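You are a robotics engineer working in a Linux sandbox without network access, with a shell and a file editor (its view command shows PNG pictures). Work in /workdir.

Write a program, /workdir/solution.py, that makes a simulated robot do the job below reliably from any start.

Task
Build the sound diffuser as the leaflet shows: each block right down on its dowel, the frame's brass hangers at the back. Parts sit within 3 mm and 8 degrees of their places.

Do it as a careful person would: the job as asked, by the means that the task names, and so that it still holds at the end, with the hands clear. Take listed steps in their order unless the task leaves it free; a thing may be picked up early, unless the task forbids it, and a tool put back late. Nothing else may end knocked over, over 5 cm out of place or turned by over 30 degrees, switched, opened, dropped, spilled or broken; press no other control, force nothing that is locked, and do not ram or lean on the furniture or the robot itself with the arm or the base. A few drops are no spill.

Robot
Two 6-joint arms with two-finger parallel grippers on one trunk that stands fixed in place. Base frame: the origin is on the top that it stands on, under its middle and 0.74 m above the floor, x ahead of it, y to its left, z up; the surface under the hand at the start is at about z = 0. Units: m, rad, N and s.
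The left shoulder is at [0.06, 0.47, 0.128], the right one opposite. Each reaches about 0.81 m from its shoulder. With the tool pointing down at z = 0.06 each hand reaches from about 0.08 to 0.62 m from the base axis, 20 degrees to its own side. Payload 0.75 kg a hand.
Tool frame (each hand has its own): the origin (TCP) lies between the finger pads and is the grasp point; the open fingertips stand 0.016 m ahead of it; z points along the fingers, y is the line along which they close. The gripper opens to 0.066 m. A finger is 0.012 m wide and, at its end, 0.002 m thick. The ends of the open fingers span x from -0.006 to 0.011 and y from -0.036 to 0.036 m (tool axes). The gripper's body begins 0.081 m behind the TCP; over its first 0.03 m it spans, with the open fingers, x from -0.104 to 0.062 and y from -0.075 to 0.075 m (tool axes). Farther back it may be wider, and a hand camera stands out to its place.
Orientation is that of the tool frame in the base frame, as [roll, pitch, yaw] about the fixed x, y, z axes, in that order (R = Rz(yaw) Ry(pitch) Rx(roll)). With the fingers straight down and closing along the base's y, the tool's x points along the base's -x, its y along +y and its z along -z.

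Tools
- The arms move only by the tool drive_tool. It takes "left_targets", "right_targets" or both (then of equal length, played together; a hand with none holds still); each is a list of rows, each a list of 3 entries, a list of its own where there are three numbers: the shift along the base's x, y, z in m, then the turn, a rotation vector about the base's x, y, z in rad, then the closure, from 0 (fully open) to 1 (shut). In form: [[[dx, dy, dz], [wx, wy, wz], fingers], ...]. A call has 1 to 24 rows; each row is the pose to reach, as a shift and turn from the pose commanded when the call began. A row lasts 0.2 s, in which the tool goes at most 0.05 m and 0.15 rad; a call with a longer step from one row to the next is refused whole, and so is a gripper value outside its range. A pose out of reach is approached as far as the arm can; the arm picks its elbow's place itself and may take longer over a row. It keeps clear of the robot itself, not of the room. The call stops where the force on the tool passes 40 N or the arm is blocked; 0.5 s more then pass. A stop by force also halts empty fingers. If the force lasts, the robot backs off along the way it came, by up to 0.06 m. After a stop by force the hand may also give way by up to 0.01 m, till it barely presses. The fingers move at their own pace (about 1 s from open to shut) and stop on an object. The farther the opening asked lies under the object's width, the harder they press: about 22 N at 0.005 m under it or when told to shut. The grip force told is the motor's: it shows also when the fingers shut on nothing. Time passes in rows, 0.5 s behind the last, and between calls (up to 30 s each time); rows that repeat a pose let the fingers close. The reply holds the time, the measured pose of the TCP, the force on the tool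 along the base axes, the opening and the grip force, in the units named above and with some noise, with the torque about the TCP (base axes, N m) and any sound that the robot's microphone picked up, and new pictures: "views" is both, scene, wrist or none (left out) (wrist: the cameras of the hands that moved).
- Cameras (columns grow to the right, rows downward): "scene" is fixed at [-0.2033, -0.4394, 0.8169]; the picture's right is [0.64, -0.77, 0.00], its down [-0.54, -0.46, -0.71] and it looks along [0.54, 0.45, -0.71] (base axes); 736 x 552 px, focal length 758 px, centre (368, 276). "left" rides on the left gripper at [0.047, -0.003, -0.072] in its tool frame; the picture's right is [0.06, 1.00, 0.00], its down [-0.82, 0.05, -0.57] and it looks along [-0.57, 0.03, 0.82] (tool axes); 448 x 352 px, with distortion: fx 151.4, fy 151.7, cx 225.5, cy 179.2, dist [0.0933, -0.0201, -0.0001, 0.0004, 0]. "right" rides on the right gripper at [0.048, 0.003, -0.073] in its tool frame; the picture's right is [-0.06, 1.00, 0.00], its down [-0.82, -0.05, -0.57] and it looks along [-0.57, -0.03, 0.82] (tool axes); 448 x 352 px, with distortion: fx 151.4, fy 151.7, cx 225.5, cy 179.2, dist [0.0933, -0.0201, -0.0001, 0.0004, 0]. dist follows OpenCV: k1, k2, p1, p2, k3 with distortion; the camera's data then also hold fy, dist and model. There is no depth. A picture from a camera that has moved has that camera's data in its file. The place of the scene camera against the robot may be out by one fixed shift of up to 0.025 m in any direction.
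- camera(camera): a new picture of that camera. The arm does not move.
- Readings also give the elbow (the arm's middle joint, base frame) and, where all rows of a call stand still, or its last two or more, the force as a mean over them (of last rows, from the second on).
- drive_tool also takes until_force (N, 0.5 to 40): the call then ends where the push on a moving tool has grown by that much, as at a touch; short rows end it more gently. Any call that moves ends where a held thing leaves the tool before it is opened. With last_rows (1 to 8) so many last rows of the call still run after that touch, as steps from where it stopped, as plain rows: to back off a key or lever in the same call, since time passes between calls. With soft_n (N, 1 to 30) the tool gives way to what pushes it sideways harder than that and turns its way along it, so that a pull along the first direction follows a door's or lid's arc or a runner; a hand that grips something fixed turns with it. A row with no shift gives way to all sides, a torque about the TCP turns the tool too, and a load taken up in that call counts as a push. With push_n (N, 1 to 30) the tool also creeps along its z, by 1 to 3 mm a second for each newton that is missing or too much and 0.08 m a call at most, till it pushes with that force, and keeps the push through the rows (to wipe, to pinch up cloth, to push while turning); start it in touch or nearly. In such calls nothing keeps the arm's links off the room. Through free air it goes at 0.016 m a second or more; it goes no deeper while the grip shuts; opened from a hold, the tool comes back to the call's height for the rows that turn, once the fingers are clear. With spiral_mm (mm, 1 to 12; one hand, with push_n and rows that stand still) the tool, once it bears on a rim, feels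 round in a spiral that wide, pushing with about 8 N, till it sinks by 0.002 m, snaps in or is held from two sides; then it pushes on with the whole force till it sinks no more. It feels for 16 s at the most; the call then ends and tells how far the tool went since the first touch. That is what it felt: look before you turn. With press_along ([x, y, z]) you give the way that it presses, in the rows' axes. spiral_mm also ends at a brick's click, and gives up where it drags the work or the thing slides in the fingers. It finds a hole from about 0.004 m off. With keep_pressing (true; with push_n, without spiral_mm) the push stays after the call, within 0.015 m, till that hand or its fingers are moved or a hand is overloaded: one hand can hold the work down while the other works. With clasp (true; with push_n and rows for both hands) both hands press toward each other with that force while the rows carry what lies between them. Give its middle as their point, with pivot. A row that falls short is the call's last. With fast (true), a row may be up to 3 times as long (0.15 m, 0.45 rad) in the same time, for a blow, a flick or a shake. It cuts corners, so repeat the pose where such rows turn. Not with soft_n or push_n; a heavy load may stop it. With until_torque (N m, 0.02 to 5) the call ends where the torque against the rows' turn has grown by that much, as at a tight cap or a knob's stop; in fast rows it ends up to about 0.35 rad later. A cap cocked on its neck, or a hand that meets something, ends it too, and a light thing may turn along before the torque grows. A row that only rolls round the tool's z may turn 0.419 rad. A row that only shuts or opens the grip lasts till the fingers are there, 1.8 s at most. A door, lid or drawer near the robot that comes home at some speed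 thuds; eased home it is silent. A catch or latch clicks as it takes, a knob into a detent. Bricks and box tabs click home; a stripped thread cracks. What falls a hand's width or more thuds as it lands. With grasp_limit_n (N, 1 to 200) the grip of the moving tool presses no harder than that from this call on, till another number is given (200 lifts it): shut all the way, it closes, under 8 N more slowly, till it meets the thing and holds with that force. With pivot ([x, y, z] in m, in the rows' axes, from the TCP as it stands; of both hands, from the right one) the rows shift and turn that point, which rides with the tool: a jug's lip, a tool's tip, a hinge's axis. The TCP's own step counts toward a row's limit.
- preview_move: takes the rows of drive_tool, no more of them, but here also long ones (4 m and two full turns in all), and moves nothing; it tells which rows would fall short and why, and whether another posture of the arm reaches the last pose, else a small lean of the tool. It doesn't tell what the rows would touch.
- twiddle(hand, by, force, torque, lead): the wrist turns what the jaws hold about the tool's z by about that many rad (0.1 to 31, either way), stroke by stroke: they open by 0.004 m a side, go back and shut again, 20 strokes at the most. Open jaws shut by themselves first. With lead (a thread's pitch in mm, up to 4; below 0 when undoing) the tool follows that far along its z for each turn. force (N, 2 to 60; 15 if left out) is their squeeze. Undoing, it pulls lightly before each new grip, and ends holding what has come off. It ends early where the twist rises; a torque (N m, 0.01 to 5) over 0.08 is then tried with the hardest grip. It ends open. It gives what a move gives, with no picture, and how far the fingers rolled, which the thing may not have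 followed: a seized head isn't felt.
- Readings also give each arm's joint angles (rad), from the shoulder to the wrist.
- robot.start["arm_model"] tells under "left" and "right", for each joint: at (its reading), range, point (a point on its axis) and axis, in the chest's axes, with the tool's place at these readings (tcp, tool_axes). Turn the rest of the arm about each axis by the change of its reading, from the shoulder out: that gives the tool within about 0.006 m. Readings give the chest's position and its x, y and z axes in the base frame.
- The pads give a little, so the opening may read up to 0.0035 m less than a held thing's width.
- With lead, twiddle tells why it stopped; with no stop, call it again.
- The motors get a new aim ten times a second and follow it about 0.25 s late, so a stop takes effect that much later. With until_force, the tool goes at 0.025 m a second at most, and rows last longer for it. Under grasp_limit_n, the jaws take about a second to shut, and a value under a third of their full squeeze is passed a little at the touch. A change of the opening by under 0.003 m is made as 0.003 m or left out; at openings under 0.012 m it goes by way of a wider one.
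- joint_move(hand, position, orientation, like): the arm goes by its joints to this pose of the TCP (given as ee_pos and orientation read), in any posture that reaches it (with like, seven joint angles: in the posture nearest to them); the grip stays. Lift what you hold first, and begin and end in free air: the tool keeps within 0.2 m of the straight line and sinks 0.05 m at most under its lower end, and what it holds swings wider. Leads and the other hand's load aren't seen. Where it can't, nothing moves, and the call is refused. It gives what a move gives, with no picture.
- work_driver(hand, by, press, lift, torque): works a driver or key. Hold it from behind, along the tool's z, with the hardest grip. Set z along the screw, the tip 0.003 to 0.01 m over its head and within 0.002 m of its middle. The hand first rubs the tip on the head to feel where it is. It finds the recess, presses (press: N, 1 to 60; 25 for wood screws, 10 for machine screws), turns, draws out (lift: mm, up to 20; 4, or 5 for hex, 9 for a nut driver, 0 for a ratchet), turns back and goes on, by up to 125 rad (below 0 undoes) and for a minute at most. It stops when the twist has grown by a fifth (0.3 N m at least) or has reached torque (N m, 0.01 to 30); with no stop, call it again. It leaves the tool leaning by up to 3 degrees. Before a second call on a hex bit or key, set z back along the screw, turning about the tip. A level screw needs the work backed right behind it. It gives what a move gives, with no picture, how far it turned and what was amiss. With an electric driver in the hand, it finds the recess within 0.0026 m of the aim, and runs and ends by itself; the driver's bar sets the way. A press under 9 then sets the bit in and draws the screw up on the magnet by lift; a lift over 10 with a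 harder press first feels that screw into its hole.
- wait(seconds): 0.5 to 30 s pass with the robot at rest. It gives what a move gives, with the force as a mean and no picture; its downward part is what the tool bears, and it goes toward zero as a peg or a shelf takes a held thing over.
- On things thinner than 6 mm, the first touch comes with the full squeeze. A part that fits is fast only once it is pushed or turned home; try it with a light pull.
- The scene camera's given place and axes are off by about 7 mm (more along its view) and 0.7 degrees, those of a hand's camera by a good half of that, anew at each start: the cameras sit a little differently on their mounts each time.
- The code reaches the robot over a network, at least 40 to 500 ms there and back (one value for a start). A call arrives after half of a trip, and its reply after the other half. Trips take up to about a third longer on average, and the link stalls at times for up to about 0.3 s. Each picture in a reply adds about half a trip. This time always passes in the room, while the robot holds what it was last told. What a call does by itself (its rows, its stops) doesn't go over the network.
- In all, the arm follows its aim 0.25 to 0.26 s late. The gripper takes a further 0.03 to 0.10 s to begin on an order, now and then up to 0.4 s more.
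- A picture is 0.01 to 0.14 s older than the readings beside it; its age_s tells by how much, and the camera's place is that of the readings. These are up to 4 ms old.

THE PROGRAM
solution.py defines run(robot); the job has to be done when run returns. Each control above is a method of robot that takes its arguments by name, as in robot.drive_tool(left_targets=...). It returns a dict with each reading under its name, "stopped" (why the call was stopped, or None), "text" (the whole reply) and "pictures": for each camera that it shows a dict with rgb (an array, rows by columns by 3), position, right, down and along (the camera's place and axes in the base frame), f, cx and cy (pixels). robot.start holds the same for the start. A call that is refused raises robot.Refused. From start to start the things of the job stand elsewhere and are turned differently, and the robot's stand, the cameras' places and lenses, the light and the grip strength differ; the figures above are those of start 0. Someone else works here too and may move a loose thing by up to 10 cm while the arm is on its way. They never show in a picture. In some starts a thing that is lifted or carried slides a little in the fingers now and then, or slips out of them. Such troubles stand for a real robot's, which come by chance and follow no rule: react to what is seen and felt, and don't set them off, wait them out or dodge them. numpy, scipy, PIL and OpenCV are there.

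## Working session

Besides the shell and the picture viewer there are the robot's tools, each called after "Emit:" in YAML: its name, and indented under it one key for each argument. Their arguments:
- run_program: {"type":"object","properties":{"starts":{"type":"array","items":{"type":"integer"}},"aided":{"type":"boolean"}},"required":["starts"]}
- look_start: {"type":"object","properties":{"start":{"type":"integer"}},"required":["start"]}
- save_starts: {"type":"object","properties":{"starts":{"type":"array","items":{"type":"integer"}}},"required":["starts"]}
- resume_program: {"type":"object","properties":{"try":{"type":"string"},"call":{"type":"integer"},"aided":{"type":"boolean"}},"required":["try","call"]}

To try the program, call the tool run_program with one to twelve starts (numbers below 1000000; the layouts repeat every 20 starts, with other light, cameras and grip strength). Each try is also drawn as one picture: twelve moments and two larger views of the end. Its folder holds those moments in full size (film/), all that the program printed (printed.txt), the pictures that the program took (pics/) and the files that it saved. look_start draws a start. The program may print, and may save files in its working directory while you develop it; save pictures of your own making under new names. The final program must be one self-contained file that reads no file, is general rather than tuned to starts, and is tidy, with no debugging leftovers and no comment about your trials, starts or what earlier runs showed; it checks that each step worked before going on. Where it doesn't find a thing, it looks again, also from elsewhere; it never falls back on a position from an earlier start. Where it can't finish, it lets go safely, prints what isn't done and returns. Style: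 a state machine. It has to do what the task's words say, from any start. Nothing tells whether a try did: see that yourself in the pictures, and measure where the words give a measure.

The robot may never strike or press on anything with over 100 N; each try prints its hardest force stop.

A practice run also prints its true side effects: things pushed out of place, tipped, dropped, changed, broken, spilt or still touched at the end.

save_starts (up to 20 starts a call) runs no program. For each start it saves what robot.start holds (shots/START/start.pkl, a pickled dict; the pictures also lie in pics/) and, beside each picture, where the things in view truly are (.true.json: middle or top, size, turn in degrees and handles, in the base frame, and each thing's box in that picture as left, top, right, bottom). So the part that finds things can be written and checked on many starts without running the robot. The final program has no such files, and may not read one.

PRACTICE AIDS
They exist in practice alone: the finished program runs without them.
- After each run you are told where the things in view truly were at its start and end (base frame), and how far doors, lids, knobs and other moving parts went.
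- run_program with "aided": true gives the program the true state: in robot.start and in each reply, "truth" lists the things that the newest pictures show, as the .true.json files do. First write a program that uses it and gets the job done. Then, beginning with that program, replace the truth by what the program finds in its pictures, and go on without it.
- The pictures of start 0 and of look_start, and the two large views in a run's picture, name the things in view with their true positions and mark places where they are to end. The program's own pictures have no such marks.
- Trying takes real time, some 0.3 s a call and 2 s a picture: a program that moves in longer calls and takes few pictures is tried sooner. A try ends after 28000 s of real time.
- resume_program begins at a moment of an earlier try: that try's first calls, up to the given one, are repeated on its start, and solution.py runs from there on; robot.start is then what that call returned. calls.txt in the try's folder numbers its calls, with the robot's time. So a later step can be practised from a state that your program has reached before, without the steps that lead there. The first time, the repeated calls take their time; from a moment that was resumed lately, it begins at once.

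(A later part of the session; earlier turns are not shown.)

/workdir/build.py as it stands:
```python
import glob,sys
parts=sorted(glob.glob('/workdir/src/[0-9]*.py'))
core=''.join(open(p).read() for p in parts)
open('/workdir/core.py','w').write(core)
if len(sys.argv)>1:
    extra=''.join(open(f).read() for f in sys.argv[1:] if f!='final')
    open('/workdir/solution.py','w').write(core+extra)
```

Emit:
run_program:
  starts: [5016]
  aided: true

```text
start 5016: the program ran to its end; ended at 272 s after 115 calls; force stops 0; side effects: none; picture: runs/041_start5016/film.png
truly, at the start (base frame, m): diffuser frame middle [0.261, 0.051, 0.016], turned -85.0 degrees; extra long block middle [0.334, 0.396, 0.057], turned -88.0 degrees; extra long block middle [0.349, -0.15, 0.057], turned -95.0 degrees; extra long block middle [0.335, 0.327, 0.057], turned -86.0 degrees; long block middle [0.352, -0.22, 0.044], turned -95.0 degrees; long block middle [0.335, 0.256, 0.044], turned -94.0 degrees; extra long block middle [0.34, -0.283, 0.057], turned -52.0 degrees; medium block middle [0.264, 0.393, 0.032], turned -92.0 degrees; long block middle [0.273, -0.139, 0.044], turned 14.0 degrees; long block middle [0.264, 0.323, 0.044], turned -95.0 degrees; medium block middle [0.279, -0.222, 0.032], turned -95.0 degrees; medium block middle [0.257, 0.241, 0.032], turned -129.0 degrees; medium block middle [0.28, -0.29, 0.032], turned -87.0 degrees; medium block middle [0.191, 0.391, 0.032], turned -93.0 degrees; short block middle [0.211, -0.15, 0.019], turned -91.0 degrees; short block middle [0.193, 0.322, 0.019], turned -85.0 degrees
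truly, at the end (base frame, m): diffuser frame middle [0.262, 0.053, 0.016], turned -85.0 degrees; extra long block middle [0.334, 0.396, 0.057], turned -88.0 degrees; extra long block middle [0.349, -0.15, 0.057], turned -95.0 degrees; extra long block middle [0.335, 0.327, 0.057], turned -86.0 degrees; long block middle [0.352, -0.22, 0.044], turned -95.0 degrees; long block middle [0.335, 0.256, 0.044], turned -94.0 degrees; extra long block middle [0.34, -0.283, 0.057], turned -52.0 degrees; medium block middle [0.264, 0.393, 0.032], turned -92.0 degrees; long block middle [0.273, -0.139, 0.044], turned 14.0 degrees; long block middle [0.264, 0.323, 0.044], turned -95.0 degrees; medium block middle [0.279, -0.222, 0.032], turned -95.0 degrees; medium block middle [0.257, 0.241, 0.032], turned -129.0 degrees; medium block middle [0.28, -0.29, 0.032], turned -87.0 degrees; medium block middle [0.191, 0.391, 0.032], turned -93.0 degrees; short block middle [0.255, -0.007, 0.03], turned 5.0 degrees; short block middle [0.24, 0.149, 0.03], turned -174.0 degrees
Setback: the block sticks on its dowel
Setback: the block is not where it seemed to be
Setback: the block sticks on its dowel
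Not done: 5 of the medium blocks.
Not done: 4 of the long blocks.
Not done: 4 of the extra long blocks.
The diffuser has not passed the last look.
seated 5 calls 115
```

```bash
cd /workdir && awk '/^== press/{p=1} /^== (choose|recover)/{p=0} p||/SETBACK|plan /' runs/041_start5016/log.txt | cut -c1-170 | head -90
```

```text
   plan right short [ 208. -289.    5.] -> (2, 5) lean 15 tip 16.0
== press call 28 t 78 real 98 cpu 20
   29 t80 r at [221 -48  55] err [0.1 0.5 10.4|0.5 -0.2 0.1] F [-2.5 -8.7 22.6] op 37.2 C
   29 WATCH cam [-0.2 -0.4 0.4|-0.1 0.1 -0.0] fr [0.1 0.5] 83 F83 x83 m97 l57 s98 x95 m84 s100 l96 *s76 held [0.1 -0.0 -0.1|0.1 0.2 0.0]
      misfit [-0.1 -0.2 6.7|0.2 -0.2 0.1] aim []
   SETBACK press the block sticks on its dowel
== press call 42 t 109 real 144 cpu 23
   43 t111 r at [219 -48  55] err [0.2 0.8 11.4|0.9 0.0 -0.4] F [ -3.2 -12.7  25.6] op 37.2 C
   43 WATCH cam [-0.4 -1.4 -0.4|0.0 -0.1 -0.0] fr [-0.   0.2] 82 F82 x66 m96 s92 x92 m87 s93 l89 *s82 l34 held [-0.0 -0.1 -0.0|0.2 -0.0 0.1]
      misfit [-0.0 -0.1 7.1|1.0 -0.2 -0.5] aim []
   truth [0.211, -0.15, 0.019] yaw -91.0 tilt 0 est-true [ 6.6 99.7 17.7] frame [0.261, 0.052, 0.016] -85.0
   HOME r 0 (2, 5) tool-axes [-2.4 -0.  -6.7] [-0.0 -0.1 7.1|1.0 -0.2 -0.5]
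== release call 43 t 111 real 147 cpu 24
   45 t114 r at [219 -47 101] err [-2.0 1.9 1.5|0.3 0.0 0.3] F [-0.1  0.8 -3.7] op 45.2
   45 WATCH cam [1.6 -1.1 0.0|-0.0 0.1 -0.0] fr [ 0. -1.] 86 F84 x71 m93 l73 s99 x86 m97 s96 l98 *S98 g39 
      misfit [-0.1 -0.3 0.6|0.5 -0.0 -2.3] aim []
   truth [0.211, -0.15, 0.019] yaw -91.0 tilt 0 est-true [ 6.6 99.6 11.2] frame [0.261, 0.052, 0.016] -85.0
   SEATED (2, 5) [-0.1 -0.3 0.6|0.5 -0.0 -2.3]
   plan right short [ 208. -220.    5.] -> (1, 4) lean 8 tip 19.5
   SETBACK approach the block is not where it seemed to be
   plan right short [ 210. -150.    5.] -> (1, 4) lean 8 tip 19.5
== press call 63 t 158 real 210 cpu 32
   64 t160 r at [256  -7  45] err [0.7 0.5 4.2|0.1 -0.1 -0.2] F [-1.  -0.9 12.2] op 37.2 C
   64 WATCH cam [0.1 -0.3 0.3|-0.0 0.1 0.1] fr [0.2 0.2] 81 F81 x47 m91 l68 s96 x100 s100 *s81 S81 held [-0.4 -0.0 0.2|-0.1 -1.1 0.1]
      misfit [0.3 0.5 0.3|1.1 0.2 -0.2] aim []
   truth [0.254, -0.008, 0.03] yaw 5.0 tilt 0 est-true [-0.2  0.6 -0.3] frame [0.261, 0.052, 0.016] -85.0
   HOME r 0 (1, 4) tool-axes [-0.5 -0.4 -0.2] [0.3 0.5 0.3|1.1 0.2 -0.2]
== release call 64 t 160 real 214 cpu 33
   66 t163 r at [254  -5  89] err [-0.4 0.8 -0.8|0.2 0.1 -0.0] F [-0.2 -0.1 -2.5] op 45.2
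   66 WATCH cam [1.2 -0.9 -0.3|0.1 0.1 -0.0] fr [ 0.2 -0.7] 83 F82 x53 m91 l78 s97 x87 m93 s93 l99 *S82 S85 g40 
      misfit [0.1 0.4 0.3|0.7 -0.2 0.1] aim []
   truth [0.254, -0.008, 0.03] yaw 5.0 tilt 0 est-true [-0.5  0.7 -0.3] frame [0.261, 0.052, 0.016] -85.0
   SEATED (1, 4) [0.1 0.4 0.3|0.7 -0.2 0.1]
   plan right short [ 227. -275.    5.] -> (0, 3) lean 15 tip 16.0
== press call 76 t 185 real 250 cpu 35
   77 t186 r at [293  35  54] err [0.9 0.4 9.5|0.5 -0.1 -0.5] F [-2.9 -7.7 14.3] op 37.2 C
   77 WATCH cam [-0.4 -0.5 0.6|0.1 0.1 0.1] fr [0.1 0.4] 79 F79 x72 m88 l97 s94 m93 s96 l96 *s73 S76 held [-0.1 -0.0 0.1|0.0 -0.0 -0.1]
      misfit [0.2 0.1 6.1|0.6 -0.1 -0.4] aim []
   78 t189 r at [292  34  54] err [0.3 -0.2 13.1|0.8 -0.1 -0.2] F [ -5.7 -12.5  18.4] op 37.1 C
   78 WATCH cam [-0.0 -0.1 0.0|-0.0 0.0 -0.0] fr [-0.  0.] 82 F82 x73 m89 l98 s100 m93 s100 l96 *s76 S82 held [0.1 0.1 -0.0|-0.2 0.1 -0.1]
      misfit [0.2 0.2 6.1|0.7 0.0 0.1] aim []
   79 t191 r at [292  35  54] err [0.4 0.1 16.0|1.0 -0.3 -0.1] F [ -5.4 -12.5  20.8] op 37.1 C
   79 WATCH cam [-0.0 -0.2 0.0|0.0 0.0 0.0] fr [0.2 0.2] 79 F79 x74 m89 l96 s98 m86 s100 l96 *s78 S78 held [-0.0 -0.1 0.1|0.1 0.1 -0.0]
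      misfit [0.4 0.3 5.8|0.9 -0.4 -0.1] aim []
   SETBACK press the block sticks on its dowel
== press call 86 t 210 real 291 cpu 38
   87 t212 r at [293  35  54] err [1.0 0.2 10.0|0.8 -0.1 -0.3] F [-2.5 -7.  17.2] op 37.2 C
   87 WATCH cam [-0.4 -0.3 0.2|-0.1 0.1 0.1] fr [-0.1  0.3] 80 F81 x73 m90 l97 s99 m88 s100 l96 *s74 S74 held [-0.0 -0.0 0.1|0.1 0.2 -0.2]
      misfit [0.5 0.1 6.1|0.5 -0.1 -0.1] aim []
   88 t214 r at [293  35  54] err [0.4 -0.2 13.1|0.7 -0.3 -0.2] F [ -4.6 -10.2  19.7] op 37.2 C
   88 WATCH cam [-0.1 -0.2 -0.1|0.0 -0.0 -0.0] fr [ 0.  -0.1] 81 F81 x68 m87 l97 s100 m83 s100 *s78 S78 held [0.0 -0.0 -0.1|0.0 0.0 -0.1]
      misfit [0.5 0.2 6.0|0.7 -0.3 -0.2] aim []
   89 t216 r at [293  35  54] err [0.4 -0.3 15.9|1.0 -0.4 -0.2] F [ -5.  -12.4  23.3] op 37.1 C
   89 WATCH cam [-0.1 -0.1 -0.0|0.0 0.0 0.0] fr [0.  0.1] 83 F82 x70 m85 l97 s100 m89 s100 *s74 S81 held [-0.0 0.1 -0.1|-0.1 -0.1 0.1]
      misfit [0.4 0.2 6.0|1.1 -0.2 -0.2] aim []
   truth [0.255, -0.007, 0.03] yaw 5.0 tilt 0 est-true [35.3 41.8  5.3] frame [0.262, 0.052, 0.016] -85.0
   HOME r 0 (0, 3) tool-axes [-2.  -0.5 -5.7] [0.4 0.2 6.0|1.1 -0.2 -0.2]
== release call 89 t 216 real 303 cpu 39
   91 t219 r at [291  38 101] err [-0.2 0.5 1.8|0.4 -0.2 0.3] F [ 1.   1.8 -2.8] op 45.1
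   91 WATCH cam [0.5 -0.7 0.1|0.0 -0.0 -0.1] fr [0.1 0. ] 86 F85 x81 m93 l96 s98 m88 s100 l98 *S86 S92 g36 
      misfit [-0.3 0.1 1.1|0.8 -0.0 0.0] aim []
   truth [0.255, -0.007, 0.03] yaw 5.0 tilt 0 est-true [34.5 42.8  0.3] frame [0.262, 0.053, 0.016] -85.0
   SEATED (0, 3) [-0.3 0.1 1.1|0.8 -0.0 0.0]
   plan left short [193. 323.   2.] -> (1, 0) lean 15 tip 16.0
== press call 100 t 241 real 335 cpu 42
   101 t243 l at [241 148  48] err [0.7 -0.8 4.1|-0.3 0.0 0.1] F [-2.1  6.2 13.8] op 37.3 C
   101 WATCH cam [0.3 0.0 0.1|-0.0 0.1 -0.0] fr [0.3 0.1] 81 F72 *s76 x84 S85 l98 x74 S94 l98 S92 held [0.4 -0.1 -0.4|0.1 1.2 0.2]
      misfit [0.4 -0.6 0.5|0.8 0.3 -0.1] aim []
   truth [0.24, 0.148, 0.03] yaw -174.0 tilt 2 est-true [ 0.4  0.3 -0.3] frame [0.262, 0.053, 0.016] -85.0
   HOME l 0 (1, 0) tool-axes [-0.8  0.3 -0.3] [0.4 -0.6 0.5|0.8 0.3 -0.1]
== release call 101 t 243 real 339 cpu 42
   103 t246 l at [240 148  90] err [0.7 -0.9 0.6|-0.0 -0.2 -0.1] F [ 0.  -0.2 -3.3] op 45.4
   103 WATCH cam [0.3 0.2 -0.1|-0.0 0.0 -0.0] fr [ 0.1 -0.2] 87 F84 *S93 x81 S84 l100 x76 S88 l99 S96 g98 
      misfit [0.3 -0.5 -0.2|-0.4 -0.2 0.5] aim []
   truth [0.24, 0.149, 0.03] yaw -174.0 tilt 0 est-true [ 0.3 -0.3 -0.9] frame [0.262, 0.053, 0.016] -85.0
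   SEATED (1, 0) [0.3 -0.5 -0.2|-0.4 -0.2 0.5]
   plan left short [196. 253.   3.] -> (2, 2) lean 15 tip 19.5
== press call 111 t 264 real 369 cpu 45
   112 t266 l at [210  67  43] err [0.2 0.1 4.3|-0.1 -0.1 0.1] F [-2.9  4.7 12. ] op 37.3 C
   112 WATCH cam [0.1 0.0 -0.0|-0.0 0.1 -0.0] fr [0.2 0.3] 76 F74 *s77 S88 S77 held [0.1 0.1 -0.0|-0.0 0.2 0.1]
      misfit [-0.0 -0.2 0.2|-0.1 0.1 -0.0] aim []
   truth [0.255, -0.007, 0.03] yaw 5.0 tilt 0 est-true [-46.7  74.1  -0.5] frame [0.262, 0.053, 0.016] -85.0
   HOME l 0 (2, 2) tool-axes [-0.  -0.2 -0.2] [-0.0 -0.2 0.2|-0.1 0.1 -0.0]
== release call 112 t 266 real 372 cpu 45
   114 t269 l at [210  66  86] err [0.1 -1.0 -0.8|0.2 -0.0 0.1] F [ 0.7 -0.2 -3.1] op 45.4
   114 WATCH cam [0.3 0.1 0.3|-0.0 0.0 -0.0] fr [-0.2 -0.3] 82 F78 m97 *S90 S71 l86 S75 S88 l96 S94 g97 
      misfit [0.2 -0.2 -0.0|-0.0 -1.0 0.1] aim []
   truth [0.255, -0.007, 0.03] yaw 5.0 tilt 0 est-true [-46.7  74.2  -0.8] frame [0.262, 0.053, 0.016] -85.0
   SEATED (2, 2) [0.2 -0.2 -0.0|-0.0 -1.0 0.1]
```

```bash
cd /workdir && cp -r src src_v7 && python3 build.py dev.py cfg0.py && cat brief.py | head -40
```

```text
import sys,re
full='-a' in sys.argv
for d in [a for a in sys.argv[1:] if a[0]!='-']:
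    d=d if d.startswith('runs') else 'runs/'+d
    t=open(d+'/log.txt').read(); print(d); S=[];FM=[];MS=[]
    for part in ('call 0 t 0 real\n'+t).split('== choose '):
        L=part.split('\n'); o=L[0].split(' real')[0].replace('call ','c').replace(' t ',' t'); odd=False
        for l in L[1:]:
            if l.startswith('   plan'):
                o+=' '+re.sub(r'\s+',' ',l[8:]).replace('right','R').replace('left','L').replace('extra long','X').replace('medium','M').replace('long','L').replace('short','S').replace('.','').replace('lean ','l').replace('tip ','d'); odd|='-> [' in l
            elif 'SETBACK' in l or 'Error' in l: o+=' !!'+l.strip()[8:70].replace('the ',''); odd=True
            elif 'DROP' in l or 'EXAMINE' in l or 'FOUND' in l: o+=' '+re.sub(r'\s+',' ',l.strip().replace('EXAMINE','ex').replace('. ',' ').replace('.]',']').replace('extra long','X').replace('medium','M').replace('long','L').replace('short','S')); odd=True
            elif re.match('== (turn_frame|stow|let_go|shove)',l): o+=' '+l.split()[1]; odd=True
            elif 'SEATED' in l: S.append([abs(float(x)) for x in re.findall(r'-?\d+\.\d',l[l.index('['):])]); o+=' ok'
        Fs=[max(abs(float(x)) for x in re.search(r' F \[([^\]]*)\]',l).group(1).split()) for l in L if ' F [' in l]
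        ms=[int(x) for l in L if 'WATCH' in l for x in re.findall(r'\*[smlxSMLX](\d+)',l)]
        FM+=Fs; MS+=[min(ms)] if ms else []
        if odd or full or len(Fs)>26 or max(Fs or [0])>20: print(' ',o,'n',len(Fs),'F',max(Fs or [0]),'m',min(ms or [0]))
    print('  seats',len(S),'worst',[max(c) for c in zip(*S)],'Fmax',max(FM or [0]),'min*',sorted(MS)[:3],[l for l in t.split('\n') if l.startswith('==')][-1])
```

Emit:
run_program:
  starts: [70116,70214,70305,70410,70506,70613,70700,70812,70903,71018,71109,71201]
  aided: true

```text
start 70116: the program ran to its end; ended at 823 s after 366 calls; force stops 0; side effects: none; picture: runs/042_start70116/film.png
truly, at the start (base frame, m): diffuser frame middle [0.261, 0.051, 0.016], turned -85.0 degrees; extra long block middle [0.334, 0.396, 0.057], turned -88.0 degrees; extra long block middle [0.349, -0.15, 0.057], turned -95.0 degrees; extra long block middle [0.335, 0.327, 0.057], turned -86.0 degrees; long block middle [0.352, -0.22, 0.044], turned -95.0 degrees; long block middle [0.335, 0.256, 0.044], turned -94.0 degrees; extra long block middle [0.34, -0.283, 0.057], turned -52.0 degrees; medium block middle [0.264, 0.393, 0.032], turned -92.0 degrees; long block middle [0.273, -0.139, 0.044], turned 14.0 degrees; long block middle [0.264, 0.323, 0.044], turned -95.0 degrees; medium block middle [0.279, -0.222, 0.032], turned -95.0 degrees; medium block middle [0.257, 0.241, 0.032], turned -129.0 degrees; medium block middle [0.28, -0.29, 0.032], turned -87.0 degrees; medium block middle [0.191, 0.391, 0.032], turned -93.0 degrees; short block middle [0.211, -0.15, 0.019], turned -91.0 degrees; short block middle [0.193, 0.322, 0.019], turned -85.0 degrees
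truly, at the end (base frame, m): diffuser frame middle [0.261, 0.051, 0.016], turned -85.0 degrees; extra long block middle [0.279, 0.151, 0.068], turned -85.0 degrees; extra long block middle [0.247, 0.07, 0.068], turned -85.0 degrees; extra long block middle [0.204, 0.105, 0.068], turned -84.0 degrees; long block middle [0.212, 0.027, 0.055], turned -84.0 degrees; long block middle [0.286, 0.073, 0.055], turned -174.0 degrees; extra long block middle [0.293, -0.004, 0.068], turned 5.0 degrees; medium block middle [0.25, 0.03, 0.043], turned -175.0 degrees; long block middle [0.258, -0.047, 0.055], turned 5.0 degrees; long block middle [0.243, 0.109, 0.055], turned -85.0 degrees; medium block middle [0.297, -0.044, 0.043], turned 6.0 degrees; medium block middle [0.282, 0.112, 0.043], turned 95.0 degrees; medium block middle [0.215, -0.012, 0.043], turned 6.0 degrees; medium block middle [0.201, 0.144, 0.043], turned -85.0 degrees; short block middle [0.29, 0.035, 0.03], turned 5.0 degrees; short block middle [0.24, 0.148, 0.03], turned -175.0 degrees
Setback: the frame is not where it was
Setback: the frame is not where it was
Setback: the frame is not where it was
Setback: the left arm was stopped: stopped in row 7 (left hand): the held thing left the tool; the commanded pose is now the measured one
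Setback: the left arm was stopped: stopped in row 4 (left hand): the held thing left the tool; the commanded pose is now the measured one
Setback: the left arm was stopped: stopped in row 5 (left hand): the held thing left the tool; the commanded pose is now the measured one
The diffuser is built.
seated 18 calls 366

start 70214: the program ran to its end; ended at 598 s after 287 calls; force stops 0; side effects: none; picture: runs/042_start70214/film.png
truly, at the start (base frame, m): diffuser frame middle [0.28, 0.06, 0.016], turned -90.0 degrees; extra long block middle [0.348, 0.405, 0.057], turned -87.0 degrees; extra long block middle [0.352, -0.142, 0.057], turned -99.0 degrees; extra long block middle [0.35, 0.336, 0.057], turned -85.0 degrees; long block middle [0.35, -0.212, 0.044], turned -99.0 degrees; long block middle [0.351, 0.265, 0.044], turned -92.0 degrees; extra long block middle [0.346, -0.28, 0.057], turned -95.0 degrees; medium block middle [0.278, 0.401, 0.032], turned -91.0 degrees; long block middle [0.283, -0.137, 0.044], turned -96.0 degrees; long block middle [0.279, 0.33, 0.044], turned -94.0 degrees; medium block middle [0.277, -0.209, 0.032], turned -99.0 degrees; medium block middle [0.283, 0.261, 0.032], turned -84.0 degrees; medium block middle [0.275, -0.278, 0.032], turned -90.0 degrees; medium block middle [0.205, 0.397, 0.032], turned -92.0 degrees; short block middle [0.214, -0.134, 0.019], turned -95.0 degrees; short block middle [0.208, 0.329, 0.019], turned -84.0 degrees
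truly, at the end (base frame, m): diffuser frame middle [0.28, 0.06, 0.016], turned -90.0 degrees; extra long block middle [0.306, 0.158, 0.068], turned -180.0 degrees; extra long block middle [0.267, 0.08, 0.068], turned -90.0 degrees; extra long block middle [0.228, 0.119, 0.068], turned -89.0 degrees; long block middle [0.228, 0.041, 0.055], turned -90.0 degrees; long block middle [0.306, 0.08, 0.055], turned -90.0 degrees; extra long block middle [0.306, 0.001, 0.068], turned 0.0 degrees; medium block middle [0.306, 0.119, 0.043], turned 180.0 degrees; long block middle [0.267, -0.038, 0.055], turned -90.0 degrees; long block middle [0.267, 0.119, 0.055], turned -90.0 degrees; medium block middle [0.228, 0.001, 0.043], turned -90.0 degrees; medium block middle [0.267, 0.04, 0.043], turned -180.0 degrees; medium block middle [0.306, -0.038, 0.043], turned 0.0 degrees; medium block middle [0.228, 0.158, 0.043], turned -90.0 degrees; short block middle [0.306, 0.041, 0.03], turned 0.0 degrees; short block middle [0.267, 0.158, 0.03], turned -180.0 degrees
The diffuser is built.
seated 18 calls 287

start 70305: the program ran to its end; ended at 759 s after 317 calls; force stops 0; side effects: none; picture: runs/042_start70305/film.png
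truly, at the start (base frame, m): diffuser frame middle [0.311, 0.101, 0.016], turned -81.0 degrees; extra long block middle [0.402, 0.461, 0.057], turned -89.0 degrees; extra long block middle [0.399, -0.1, 0.057], turned -95.0 degrees; extra long block middle [0.401, 0.392, 0.057], turned -87.0 degrees; long block middle [0.402, -0.17, 0.044], turned -95.0 degrees; long block middle [0.399, 0.32, 0.044], turned -95.0 degrees; extra long block middle [0.401, -0.238, 0.057], turned -92.0 degrees; medium block middle [0.331, 0.46, 0.032], turned -93.0 degrees; long block middle [0.331, -0.099, 0.044], turned -93.0 degrees; long block middle [0.33, 0.389, 0.044], turned -96.0 degrees; medium block middle [0.329, -0.172, 0.032], turned -95.0 degrees; medium block middle [0.331, 0.319, 0.032], turned -86.0 degrees; medium block middle [0.33, -0.24, 0.032], turned -87.0 degrees; medium block middle [0.258, 0.458, 0.032], turned -94.0 degrees; short block middle [0.261, -0.1, 0.019], turned -91.0 degrees; short block middle [0.259, 0.39, 0.019], turned -86.0 degrees
truly, at the end (base frame, m): diffuser frame middle [0.311, 0.101, 0.016], turned -81.0 degrees; extra long block middle [0.25, 0.151, 0.068], turned -82.0 degrees; extra long block middle [0.345, 0.047, 0.068], turned -82.0 degrees; extra long block middle [0.322, 0.202, 0.068], turned -171.0 degrees; long block middle [0.262, 0.074, 0.055], turned -81.0 degrees; long block middle [0.334, 0.125, 0.055], turned -82.0 degrees; extra long block middle [0.295, 0.119, 0.068], turned 9.0 degrees; medium block middle [0.328, 0.164, 0.043], turned -171.0 degrees; long block middle [0.313, 0.003, 0.055], turned -81.0 degrees; long block middle [0.289, 0.158, 0.055], turned -81.0 degrees; medium block middle [0.352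, 0.008, 0.043], turned 9.0 degrees; medium block middle [0.301, 0.08, 0.043], turned -171.0 degrees; medium block middle [0.268, 0.035, 0.043], turned 9.0 degrees; medium block middle [0.244, 0.191, 0.043], turned -82.0 degrees; short block middle [0.306, 0.042, 0.03], turned 9.0 degrees; short block middle [0.283, 0.196, 0.03], turned -171.0 degrees
Setback: the block is not where it seemed to be
The diffuser is built.
seated 18 calls 317

start 70410: the program ran to its end; ended at 483 s after 134 calls; force stops 0; side effects: none; picture: runs/042_start70410/film.png
truly, at the start (base frame, m): diffuser frame middle [0.288, 0.112, 0.016], turned 97.0 degrees; extra long block middle [0.391, 0.461, 0.057], turned -86.0 degrees; extra long block middle [0.392, -0.095, 0.057], turned -94.0 degrees; extra long block middle [0.394, 0.392, 0.057], turned -84.0 degrees; long block middle [0.396, -0.165, 0.044], turned -94.0 degrees; long block middle [0.397, 0.321, 0.044], turned -91.0 degrees; extra long block middle [0.397, -0.233, 0.057], turned -90.0 degrees; medium block middle [0.321, 0.456, 0.032], turned -90.0 degrees; long block middle [0.323, -0.096, 0.044], turned -91.0 degrees; long block middle [0.323, 0.385, 0.044], turned -92.0 degrees; medium block middle [0.323, -0.168, 0.032], turned -94.0 degrees; medium block middle [0.329, 0.316, 0.032], turned -83.0 degrees; medium block middle [0.326, -0.237, 0.032], turned -86.0 degrees; medium block middle [0.248, 0.45, 0.032], turned -91.0 degrees; short block middle [0.254, -0.098, 0.019], turned -90.0 degrees; short block middle [0.252, 0.382, 0.019], turned -83.0 degrees
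truly, at the end (base frame, m): diffuser frame middle [0.313, 0.117, 0.016], turned -90.0 degrees; extra long block middle [0.391, 0.461, 0.057], turned -86.0 degrees; extra long block middle [0.392, -0.095, 0.057], turned -94.0 degrees; extra long block middle [0.394, 0.392, 0.057], turned -84.0 degrees; long block middle [0.396, -0.165, 0.044], turned -94.0 degrees; long block middle [0.397, 0.321, 0.044], turned -91.0 degrees; extra long block middle [0.397, -0.233, 0.057], turned -90.0 degrees; medium block middle [0.321, 0.456, 0.032], turned -90.0 degrees; long block middle [0.323, -0.096, 0.044], turned -91.0 degrees; long block middle [0.323, 0.385, 0.044], turned -92.0 degrees; medium block middle [0.323, -0.168, 0.032], turned -94.0 degrees; medium block middle [0.329, 0.316, 0.032], turned -83.0 degrees; medium block middle [0.326, -0.237, 0.032], turned -86.0 degrees; medium block middle [0.248, 0.45, 0.032], turned -91.0 degrees; short block middle [0.254, -0.098, 0.019], turned -90.0 degrees; short block middle [0.301, 0.215, 0.03], turned -180.0 degrees
Setback: the left arm was stopped: stopped in row 8 (left hand): the held thing left the tool; the commanded pose is now the measured one
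Setback: no arm gets at the short block
Setback: no arm gets at the short block
Setback: no arm gets at the short block
Setback: no arm gets at the short block
Setback: no arm gets at the short block
Setback: no arm gets at the short block
Setback: no arm gets at the short block
Setback: no arm gets at the short block
Setback: no arm gets at the short block
Setback: no arm gets at the short block
Not done: 4 of the short blocks.
Not done: 5 of the medium blocks.
Not done: 4 of the long blocks.
Not done: 4 of the extra long blocks.
The diffuser has not passed the last look.
seated 1 calls 134

start 70506: the program ran to its end; ended at 625 s after 297 calls; force stops 0; side effects: none; picture: runs/042_start70506/film.png
truly, at the start (base frame, m): diffuser frame middle [0.201, 0.014, 0.016], turned -84.0 degrees; extra long block middle [0.294, 0.369, 0.057], turned 80.0 degrees; extra long block middle [0.312, -0.198, 0.057], turned 57.0 degrees; extra long block middle [0.301, 0.283, 0.057], turned -89.0 degrees; long block middle [0.302, -0.27, 0.044], turned -95.0 degrees; long block middle [0.297, 0.212, 0.044], turned -97.0 degrees; extra long block middle [0.301, -0.338, 0.057], turned -92.0 degrees; medium block middle [0.234, 0.353, 0.032], turned -95.0 degrees; long block middle [0.231, -0.2, 0.044], turned -93.0 degrees; long block middle [0.23, 0.283, 0.044], turned -98.0 degrees; medium block middle [0.229, -0.272, 0.032], turned -95.0 degrees; medium block middle [0.229, 0.213, 0.032], turned -88.0 degrees; medium block middle [0.23, -0.34, 0.032], turned -87.0 degrees; medium block middle [0.161, 0.355, 0.032], turned -96.0 degrees; short block middle [0.161, -0.2, 0.019], turned -91.0 degrees; short block middle [0.159, 0.286, 0.019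], turned -88.0 degrees
truly, at the end (base frame, m): diffuser frame middle [0.201, 0.014, 0.016], turned -84.0 degrees; extra long block middle [0.218, 0.115, 0.068], turned 6.0 degrees; extra long block middle [0.187, 0.033, 0.068], turned 96.0 degrees; extra long block middle [0.144, 0.067, 0.068], turned 96.0 degrees; long block middle [0.151, -0.01, 0.055], turned -84.0 degrees; long block middle [0.226, 0.037, 0.055], turned -84.0 degrees; extra long block middle [0.234, -0.041, 0.068], turned 6.0 degrees; medium block middle [0.191, -0.007, 0.043], turned -174.0 degrees; long block middle [0.199, -0.084, 0.055], turned -84.0 degrees; long block middle [0.183, 0.072, 0.055], turned -84.0 degrees; medium block middle [0.238, -0.081, 0.043], turned -84.0 degrees; medium block middle [0.222, 0.076, 0.043], turned -84.0 degrees; medium block middle [0.156, -0.049, 0.043], turned 6.0 degrees; medium block middle [0.14, 0.107, 0.043], turned -84.0 degrees; short block middle [0.194, -0.045, 0.03], turned 6.0 degrees; short block middle [0.148, 0.029, 0.03], turned 96.0 degrees
The diffuser is built.
seated 18 calls 297

start 70613: the program ran to its end; ended at 647 s after 306 calls; force stops 0; side effects: none; picture: runs/042_start70613/film.png
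truly, at the start (base frame, m): diffuser frame middle [0.26, 0.127, 0.016], turned -100.0 degrees; extra long block middle [0.348, 0.478, 0.057], turned -89.0 degrees; extra long block middle [0.347, -0.079, 0.057], turned -94.0 degrees; extra long block middle [0.347, 0.409, 0.057], turned -88.0 degrees; long block middle [0.351, -0.148, 0.044], turned -94.0 degrees; long block middle [0.345, 0.337, 0.044], turned -95.0 degrees; extra long block middle [0.352, -0.217, 0.057], turned -90.0 degrees; medium block middle [0.278, 0.477, 0.032], turned -93.0 degrees; long block middle [0.278, -0.08, 0.044], turned -91.0 degrees; long block middle [0.276, 0.406, 0.044], turned -96.0 degrees; medium block middle [0.278, -0.152, 0.032], turned -94.0 degrees; medium block middle [0.277, 0.336, 0.032], turned -86.0 degrees; medium block middle [0.281, -0.221, 0.032], turned -85.0 degrees; medium block middle [0.205, 0.476, 0.032], turned -94.0 degrees; short block middle [0.208, -0.082, 0.019], turned -90.0 degrees; short block middle [0.205, 0.408, 0.019], turned -86.0 degrees
truly, at the end (base frame, m): diffuser frame middle [0.261, 0.127, 0.016], turned -100.0 degrees; extra long block middle [0.22, 0.194, 0.068], turned -100.0 degrees; extra long block middle [0.276, 0.064, 0.068], turned -101.0 degrees; extra long block middle [0.304, 0.218, 0.068], turned -100.0 degrees; long block middle [0.206, 0.117, 0.055], turned -100.0 degrees; long block middle [0.29, 0.141, 0.055], turned 80.0 degrees; extra long block middle [0.251, 0.148, 0.068], turned 169.0 degrees; medium block middle [0.244, 0.11, 0.043], turned 169.0 degrees; long block middle [0.23, 0.033, 0.055], turned -100.0 degrees; long block middle [0.259, 0.187, 0.055], turned -100.0 degrees; medium block middle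 [0.269, 0.025, 0.043], turned -11.0 degrees; medium block middle [0.297, 0.18, 0.043], turned -100.0 degrees; medium block middle [0.199, 0.078, 0.043], turned -10.0 degrees; medium block middle [0.227, 0.233, 0.043], turned -101.0 degrees; short block middle [0.191, 0.04, 0.03], turned -10.0 degrees; short block middle [0.266, 0.225, 0.03], turned 169.0 degrees
The diffuser is built.
seated 18 calls 306

start 70700: the program ran to its end; ended at 698 s after 327 calls; force stops 0; side effects: none; picture: runs/042_start70700/film.png
truly, at the start (base frame, m): diffuser frame middle [0.303, 0.055, 0.016], turned -92.0 degrees; extra long block middle [0.388, 0.423, 0.057], turned -83.0 degrees; extra long block middle [0.399, -0.15, 0.057], turned -95.0 degrees; extra long block middle [0.394, 0.354, 0.057], turned -81.0 degrees; long block middle [0.402, -0.22, 0.044], turned -95.0 degrees; long block middle [0.401, 0.283, 0.044], turned -89.0 degrees; extra long block middle [0.401, -0.288, 0.057], turned -92.0 degrees; medium block middle [0.318, 0.414, 0.032], turned -87.0 degrees; long block middle [0.331, -0.149, 0.044], turned -93.0 degrees; long block middle [0.324, 0.343, 0.044], turned -90.0 degrees; medium block middle [0.329, -0.222, 0.032], turned -95.0 degrees; medium block middle [0.332, 0.275, 0.032], turned -80.0 degrees; medium block middle [0.33, -0.29, 0.032], turned -87.0 degrees; medium block middle [0.246, 0.405, 0.032], turned -88.0 degrees; short block middle [0.261, -0.15, 0.019], turned -91.0 degrees; short block middle [0.253, 0.337, 0.019], turned -80.0 degrees
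truly, at the end (base frame, m): diffuser frame middle [0.303, 0.055, 0.016], turned -92.0 degrees; extra long block middle [0.332, 0.151, 0.068], turned 178.0 degrees; extra long block middle [0.328, -0.005, 0.068], turned -92.0 degrees; extra long block middle [0.253, 0.115, 0.068], turned -92.0 degrees; long block middle [0.251, 0.037, 0.055], turned -92.0 degrees; long block middle [0.33, 0.073, 0.055], turned -92.0 degrees; extra long block middle [0.291, 0.075, 0.068], turned -2.0 degrees; medium block middle [0.254, 0.154, 0.043], turned -92.0 degrees; long block middle [0.287, -0.043, 0.055], turned -92.0 degrees; long block middle [0.292, 0.114, 0.055], turned -92.0 degrees; medium block middle [0.249, -0.003, 0.043], turned -91.0 degrees; medium block middle [0.331, 0.113, 0.043], turned 178.0 degrees; medium block middle [0.29, 0.036, 0.043], turned -2.0 degrees; medium block middle [0.326, -0.045, 0.043], turned 88.0 degrees; short block middle [0.288, -0.004, 0.03], turned -2.0 degrees; short block middle [0.293, 0.153, 0.03], turned 178.0 degrees
Setback: the block is not where it seemed to be
The diffuser is built.
seated 18 calls 327

start 70812: the program ran to its end; ended at 758 s after 324 calls; force stops 0; side effects: none; picture: runs/042_start70812/film.png
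truly, at the start (base frame, m): diffuser frame middle [0.33, 0.06, 0.016], turned -90.0 degrees; extra long block middle [0.394, 0.397, 0.057], turned -88.0 degrees; extra long block middle [0.4, -0.144, 0.057], turned -99.0 degrees; extra long block middle [0.394, 0.328, 0.057], turned -87.0 degrees; long block middle [0.398, -0.213, 0.044], turned -99.0 degrees; long block middle [0.393, 0.257, 0.044], turned -94.0 degrees; extra long block middle [0.392, -0.281, 0.057], turned -96.0 degrees; medium block middle [0.324, 0.395, 0.032], turned -92.0 degrees; long block middle [0.332, -0.138, 0.044], turned -96.0 degrees; long block middle [0.323, 0.325, 0.044], turned -95.0 degrees; medium block middle [0.325, -0.21, 0.032], turned -99.0 degrees; medium block middle [0.325, 0.255, 0.032], turned -86.0 degrees; medium block middle [0.321, -0.279, 0.032], turned -91.0 degrees; medium block middle [0.251, 0.393, 0.032], turned -94.0 degrees; short block middle [0.262, -0.134, 0.019], turned -95.0 degrees; short block middle [0.252, 0.325, 0.019], turned -85.0 degrees
truly, at the end (base frame, m): diffuser frame middle [0.33, 0.06, 0.016], turned -90.0 degrees; extra long block middle [0.278, 0.119, 0.068], turned -90.0 degrees; extra long block middle [0.317, 0.08, 0.068], turned -90.0 degrees; extra long block middle [0.357, 0.158, 0.068], turned -90.0 degrees; long block middle [0.278, 0.041, 0.055], turned -90.0 degrees; long block middle [0.357, 0.08, 0.055], turned -90.0 degrees; extra long block middle [0.357, 0.001, 0.068], turned 0.0 degrees; medium block middle [0.357, 0.119, 0.043], turned 180.0 degrees; long block middle [0.317, -0.038, 0.055], turned -90.0 degrees; long block middle [0.317, 0.119, 0.055], turned -90.0 degrees; medium block middle [0.278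, 0.001, 0.043], turned -90.0 degrees; medium block middle [0.317, 0.04, 0.043], turned -180.0 degrees; medium block middle [0.356, -0.038, 0.043], turned 0.0 degrees; medium block middle [0.278, 0.158, 0.043], turned -90.0 degrees; short block middle [0.357, 0.04, 0.03], turned 0.0 degrees; short block middle [0.317, 0.158, 0.03], turned -180.0 degrees
Setback: the right arm was stopped: stopped in row 4 (right hand): the held thing left the tool; the commanded pose is now the measured one
Setback: the right arm was stopped: stopped in row 4 (right hand): the held thing left the tool; the commanded pose is now the measured one
The diffuser is built.
seated 18 calls 324

start 70903: the program ran to its end; ended at 748 s after 329 calls; force stops 0; side effects: none; picture: runs/042_start70903/film.png
truly, at the start (base frame, m): diffuser frame middle [0.327, 0.118, 0.016], turned -82.0 degrees; extra long block middle [0.402, 0.461, 0.057], turned -89.0 degrees; extra long block middle [0.4, -0.106, 0.057], turned -98.0 degrees; extra long block middle [0.401, 0.392, 0.057], turned -87.0 degrees; long block middle [0.399, -0.175, 0.044], turned -98.0 degrees; long block middle [0.399, 0.32, 0.044], turned -95.0 degrees; extra long block middle [0.41, -0.252, 0.057], turned 167.0 degrees; medium block middle [0.331, 0.459, 0.032], turned -93.0 degrees; long block middle [0.332, -0.101, 0.044], turned -95.0 degrees; long block middle [0.33, 0.389, 0.044], turned -96.0 degrees; medium block middle [0.326, -0.173, 0.032], turned -98.0 degrees; medium block middle [0.331, 0.319, 0.032], turned -86.0 degrees; medium block middle [0.324, -0.242, 0.032], turned -90.0 degrees; medium block middle [0.258, 0.458, 0.032], turned -94.0 degrees; short block middle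 [0.262, -0.098, 0.019], turned -94.0 degrees; short block middle [0.259, 0.39, 0.019], turned -86.0 degrees
truly, at the end (base frame, m): diffuser frame middle [0.327, 0.118, 0.016], turned -82.0 degrees; extra long block middle [0.266, 0.168, 0.068], turned -84.0 degrees; extra long block middle [0.361, 0.064, 0.068], turned -82.0 degrees; extra long block middle [0.339, 0.219, 0.068], turned -171.0 degrees; long block middle [0.278, 0.091, 0.055], turned -82.0 degrees; long block middle [0.35, 0.141, 0.055], turned -81.0 degrees; extra long block middle [0.311, 0.136, 0.068], turned -82.0 degrees; medium block middle [0.317, 0.096, 0.043], turned -172.0 degrees; long block middle [0.328, 0.02, 0.055], turned -82.0 degrees; long block middle [0.305, 0.175, 0.055], turned -82.0 degrees; medium block middle [0.284, 0.052, 0.043], turned 8.0 degrees; medium block middle [0.344, 0.18, 0.043], turned -171.0 degrees; medium block middle [0.367, 0.025, 0.043], turned 8.0 degrees; medium block middle [0.261, 0.207, 0.043], turned -82.0 degrees; short block middle [0.272, 0.13, 0.03], turned 8.0 degrees; short block middle [0.3, 0.213, 0.03], turned -171.0 degrees
The diffuser is built.
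seated 18 calls 329

start 71018: the program ran to its end; ended at 653 s after 316 calls; force stops 0; side effects: none; picture: runs/042_start71018/film.png
truly, at the start (base frame, m): diffuser frame middle [0.329, 0.104, 0.016], turned -83.0 degrees; extra long block middle [0.402, 0.461, 0.057], turned -89.0 degrees; extra long block middle [0.393, -0.1, 0.057], turned -96.0 degrees; extra long block middle [0.401, 0.392, 0.057], turned -87.0 degrees; long block middle [0.395, -0.17, 0.044], turned -96.0 degrees; long block middle [0.399, 0.32, 0.044], turned -95.0 degrees; extra long block middle [0.393, -0.238, 0.057], turned -93.0 degrees; medium block middle [0.331, 0.459, 0.032], turned -93.0 degrees; long block middle [0.325, -0.098, 0.044], turned -93.0 degrees; long block middle [0.33, 0.389, 0.044], turned -96.0 degrees; medium block middle [0.322, -0.17, 0.032], turned -96.0 degrees; medium block middle [0.341, 0.308, 0.032], turned -21.0 degrees; medium block middle [0.322, -0.239, 0.032], turned -88.0 degrees; medium block middle [0.258, 0.458, 0.032], turned -94.0 degrees; short block middle [0.255, -0.097, 0.019], turned -92.0 degrees; short block middle [0.259, 0.39, 0.019], turned -86.0 degrees
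truly, at the end (base frame, m): diffuser frame middle [0.329, 0.104, 0.016], turned -83.0 degrees; extra long block middle [0.27, 0.156, 0.068], turned -82.0 degrees; extra long block middle [0.313, 0.122, 0.068], turned -83.0 degrees; extra long block middle [0.342, 0.205, 0.068], turned -172.0 degrees; long block middle [0.28, 0.078, 0.055], turned -82.0 degrees; long block middle [0.352, 0.127, 0.055], turned -82.0 degrees; extra long block middle [0.362, 0.049, 0.068], turned 7.0 degrees; medium block middle [0.348, 0.166, 0.043], turned -173.0 degrees; long block middle [0.328, 0.006, 0.055], turned -82.0 degrees; long block middle [0.309, 0.161, 0.055], turned -82.0 degrees; medium block middle [0.368, 0.01, 0.043], turned -83.0 degrees; medium block middle [0.319, 0.083, 0.043], turned -82.0 degrees; medium block middle [0.285, 0.039, 0.043], turned 7.0 degrees; medium block middle [0.265, 0.195, 0.043], turned -83.0 degrees; short block middle [0.274, 0.117, 0.03], turned 7.0 degrees; short block middle [0.304, 0.2, 0.03], turned -172.0 degrees
The diffuser is built.
seated 18 calls 316

start 71109: the program ran to its end; ended at 644 s after 318 calls; force stops 0; side effects: none; picture: runs/042_start71109/film.png
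truly, at the start (base frame, m): diffuser frame middle [0.322, 0.102, 0.016], turned -92.0 degrees; extra long block middle [0.387, 0.463, 0.057], turned -84.0 degrees; extra long block middle [0.399, -0.1, 0.057], turned -95.0 degrees; extra long block middle [0.392, 0.394, 0.057], turned -83.0 degrees; long block middle [0.402, -0.17, 0.044], turned -95.0 degrees; long block middle [0.396, 0.323, 0.044], turned -90.0 degrees; extra long block middle [0.401, -0.238, 0.057], turned -92.0 degrees; medium block middle [0.317, 0.456, 0.032], turned -89.0 degrees; long block middle [0.317, -0.101, 0.044], turned 7.0 degrees; long block middle [0.321, 0.386, 0.044], turned -91.0 degrees; medium block middle [0.329, -0.172, 0.032], turned -95.0 degrees; medium block middle [0.328, 0.316, 0.032], turned -82.0 degrees; medium block middle [0.336, -0.255, 0.032], turned 73.0 degrees; medium block middle [0.245, 0.449, 0.032], turned -90.0 degrees; short block middle [0.261, -0.1, 0.019], turned -91.0 degrees; short block middle [0.25, 0.381, 0.019], turned -81.0 degrees
truly, at the end (base frame, m): diffuser frame middle [0.322, 0.102, 0.016], turned -92.0 degrees; extra long block middle [0.353, 0.199, 0.068], turned -92.0 degrees; extra long block middle [0.31, 0.122, 0.068], turned -92.0 degrees; extra long block middle [0.272, 0.163, 0.068], turned -93.0 degrees; long block middle [0.269, 0.085, 0.055], turned -92.0 degrees; long block middle [0.349, 0.121, 0.055], turned -92.0 degrees; extra long block middle [0.346, 0.042, 0.068], turned -2.0 degrees; medium block middle [0.351, 0.16, 0.043], turned -92.0 degrees; long block middle [0.305, 0.004, 0.055], turned -2.0 degrees; long block middle [0.312, 0.162, 0.055], turned -93.0 degrees; medium block middle [0.344,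 0.003, 0.043], turned 178.0 degrees; medium block middle [0.308, 0.083, 0.043], turned 178.0 degrees; medium block middle [0.267, 0.045, 0.043], turned 178.0 degrees; medium block middle [0.274, 0.202, 0.043], turned -92.0 degrees; short block middle [0.347, 0.082, 0.03], turned -2.0 degrees; short block middle [0.313, 0.2, 0.03], turned 178.0 degrees
The diffuser is built.
seated 18 calls 318

start 71201: the program ran to its end; ended at 735 s after 334 calls; force stops 0; side effects: none; picture: runs/042_start71201/film.png
truly, at the start (base frame, m): diffuser frame middle [0.313, 0.093, 0.016], turned -88.0 degrees; extra long block middle [0.39, 0.449, 0.057], turned -86.0 degrees; extra long block middle [0.416, -0.098, 0.057], turned 78.0 degrees; extra long block middle [0.393, 0.38, 0.057], turned -85.0 degrees; long block middle [0.402, -0.17, 0.044], turned -95.0 degrees; long block middle [0.395, 0.308, 0.044], turned -92.0 degrees; extra long block middle [0.401, -0.238, 0.057], turned -92.0 degrees; medium block middle [0.32, 0.444, 0.032], turned -90.0 degrees; long block middle [0.331, -0.099, 0.044], turned -93.0 degrees; long block middle [0.322, 0.373, 0.044], turned -93.0 degrees; medium block middle [0.329, -0.172, 0.032], turned -95.0 degrees; medium block middle [0.327, 0.304, 0.032], turned -83.0 degrees; medium block middle [0.33, -0.24, 0.032], turned -87.0 degrees; medium block middle [0.247, 0.439, 0.032], turned -91.0 degrees; short block middle [0.261, -0.1, 0.019], turned -91.0 degrees; short block middle [0.251, 0.371, 0.019], turned -83.0 degrees
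truly, at the end (base frame, m): diffuser frame middle [0.313, 0.093, 0.016], turned -88.0 degrees; extra long block middle [0.337, 0.191, 0.068], turned -89.0 degrees; extra long block middle [0.3, 0.112, 0.068], turned 91.0 degrees; extra long block middle [0.26, 0.15, 0.068], turned -90.0 degrees; long block middle [0.262, 0.072, 0.055], turned -88.0 degrees; long block middle [0.339, 0.113, 0.055], turned -89.0 degrees; extra long block middle [0.341, 0.035, 0.068], turned 1.0 degrees; medium block middle [0.338, 0.152, 0.043], turned -179.0 degrees; long block middle [0.303, -0.005, 0.055], turned -178.0 degrees; long block middle [0.299, 0.152, 0.055], turned -89.0 degrees; medium block middle [0.342, -0.005, 0.043], turned 2.0 degrees; medium block middle [0.301, 0.073, 0.043], turned -178.0 degrees; medium block middle [0.263, 0.032, 0.043], turned 2.0 degrees; medium block middle [0.259, 0.19, 0.043], turned -89.0 degrees; short block middle [0.302, 0.034, 0.03], turned 1.0 degrees; short block middle [0.298, 0.19, 0.03], turned -179.0 degrees
The diffuser is built.
seated 18 calls 334
```

```bash
cd /workdir && ls runs | tail -15 && python3 brief.py 042_start70410 | head -80
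```

```text
039_start5019
040_start5016
041_start5016
042_start70116
042_start70214
042_start70305
042_start70410
042_start70506
042_start70613
042_start70700
042_start70812
042_start70903
042_start71018
042_start71109
042_start71201
runs/042_start70410
  c20 t64 turn_frame n 18 F 11.4 m 0
  c52 t136 L S [256 314 4] -> (2, 2) l15 d195 !!bring left arm was stopped: stopped in row 8 (left hand):  ex S [253 195 41] FOUND [252 194 41] axis [-0.66 0.72 0.21] n 10 F 4.8 m 92
  c63 t170 !!choose no arm gets at short block ex S [253 193 43] ex S [258 195 33] FOUND [252 194 41] axis [-0.66 0.72 0.21] n 9 F 4.4 m 34
  c73 t213 !!choose no arm gets at short block ex S [252 195 41] FOUND [252 194 41] axis [-0.66 0.72 0.22] n 5 F 4.0 m 96
  c79 t240 !!choose no arm gets at short block ex S [258 193 41] FOUND [252 195 41] axis [-0.66 0.72 0.22] n 5 F 3.9 m 96
  c85 t265 !!choose no arm gets at short block ex S [259 197 31] ex S [259 195 32] ex S [250 195 46] FOUND [252 195 41] axis [-0.66 0.72 0.22] n 11 F 4.7 m 35
  c97 t322 !!choose no arm gets at short block ex S [253 194 41] FOUND [252 194 41] axis [-0.66 0.72 0.21] n 5 F 4.3 m 92
  c103 t348 !!choose no arm gets at short block ex S [252 196 41] FOUND [252 195 41] axis [-0.66 0.72 0.22] n 5 F 4.7 m 95
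  c109 t375 !!choose no arm gets at short block ex S [259 193 40] FOUND [252 195 41] axis [-0.66 0.72 0.22] n 5 F 3.9 m 95
  c115 t401 !!choose no arm gets at short block ex S [258 195 39] FOUND [252 195 41] axis [-0.66 0.72 0.22] n 5 F 4.1 m 94
  c121 t426 !!choose no arm gets at short block ex S [253 196 40] ex S [258 195 38] FOUND [252 195 41] axis [-0.66 0.72 0.22] n 9 F 4.7 m 13
  c131 t473 !!choose no arm gets at short block n 2 F 3.6 m 0
  seats 1 worst [0.1, 0.5, 0.6, 0.2, 0.1, 0.2] Fmax 17.0 min* [13, 34, 35] == finish call 133 t 480 real 666 cpu 171
```

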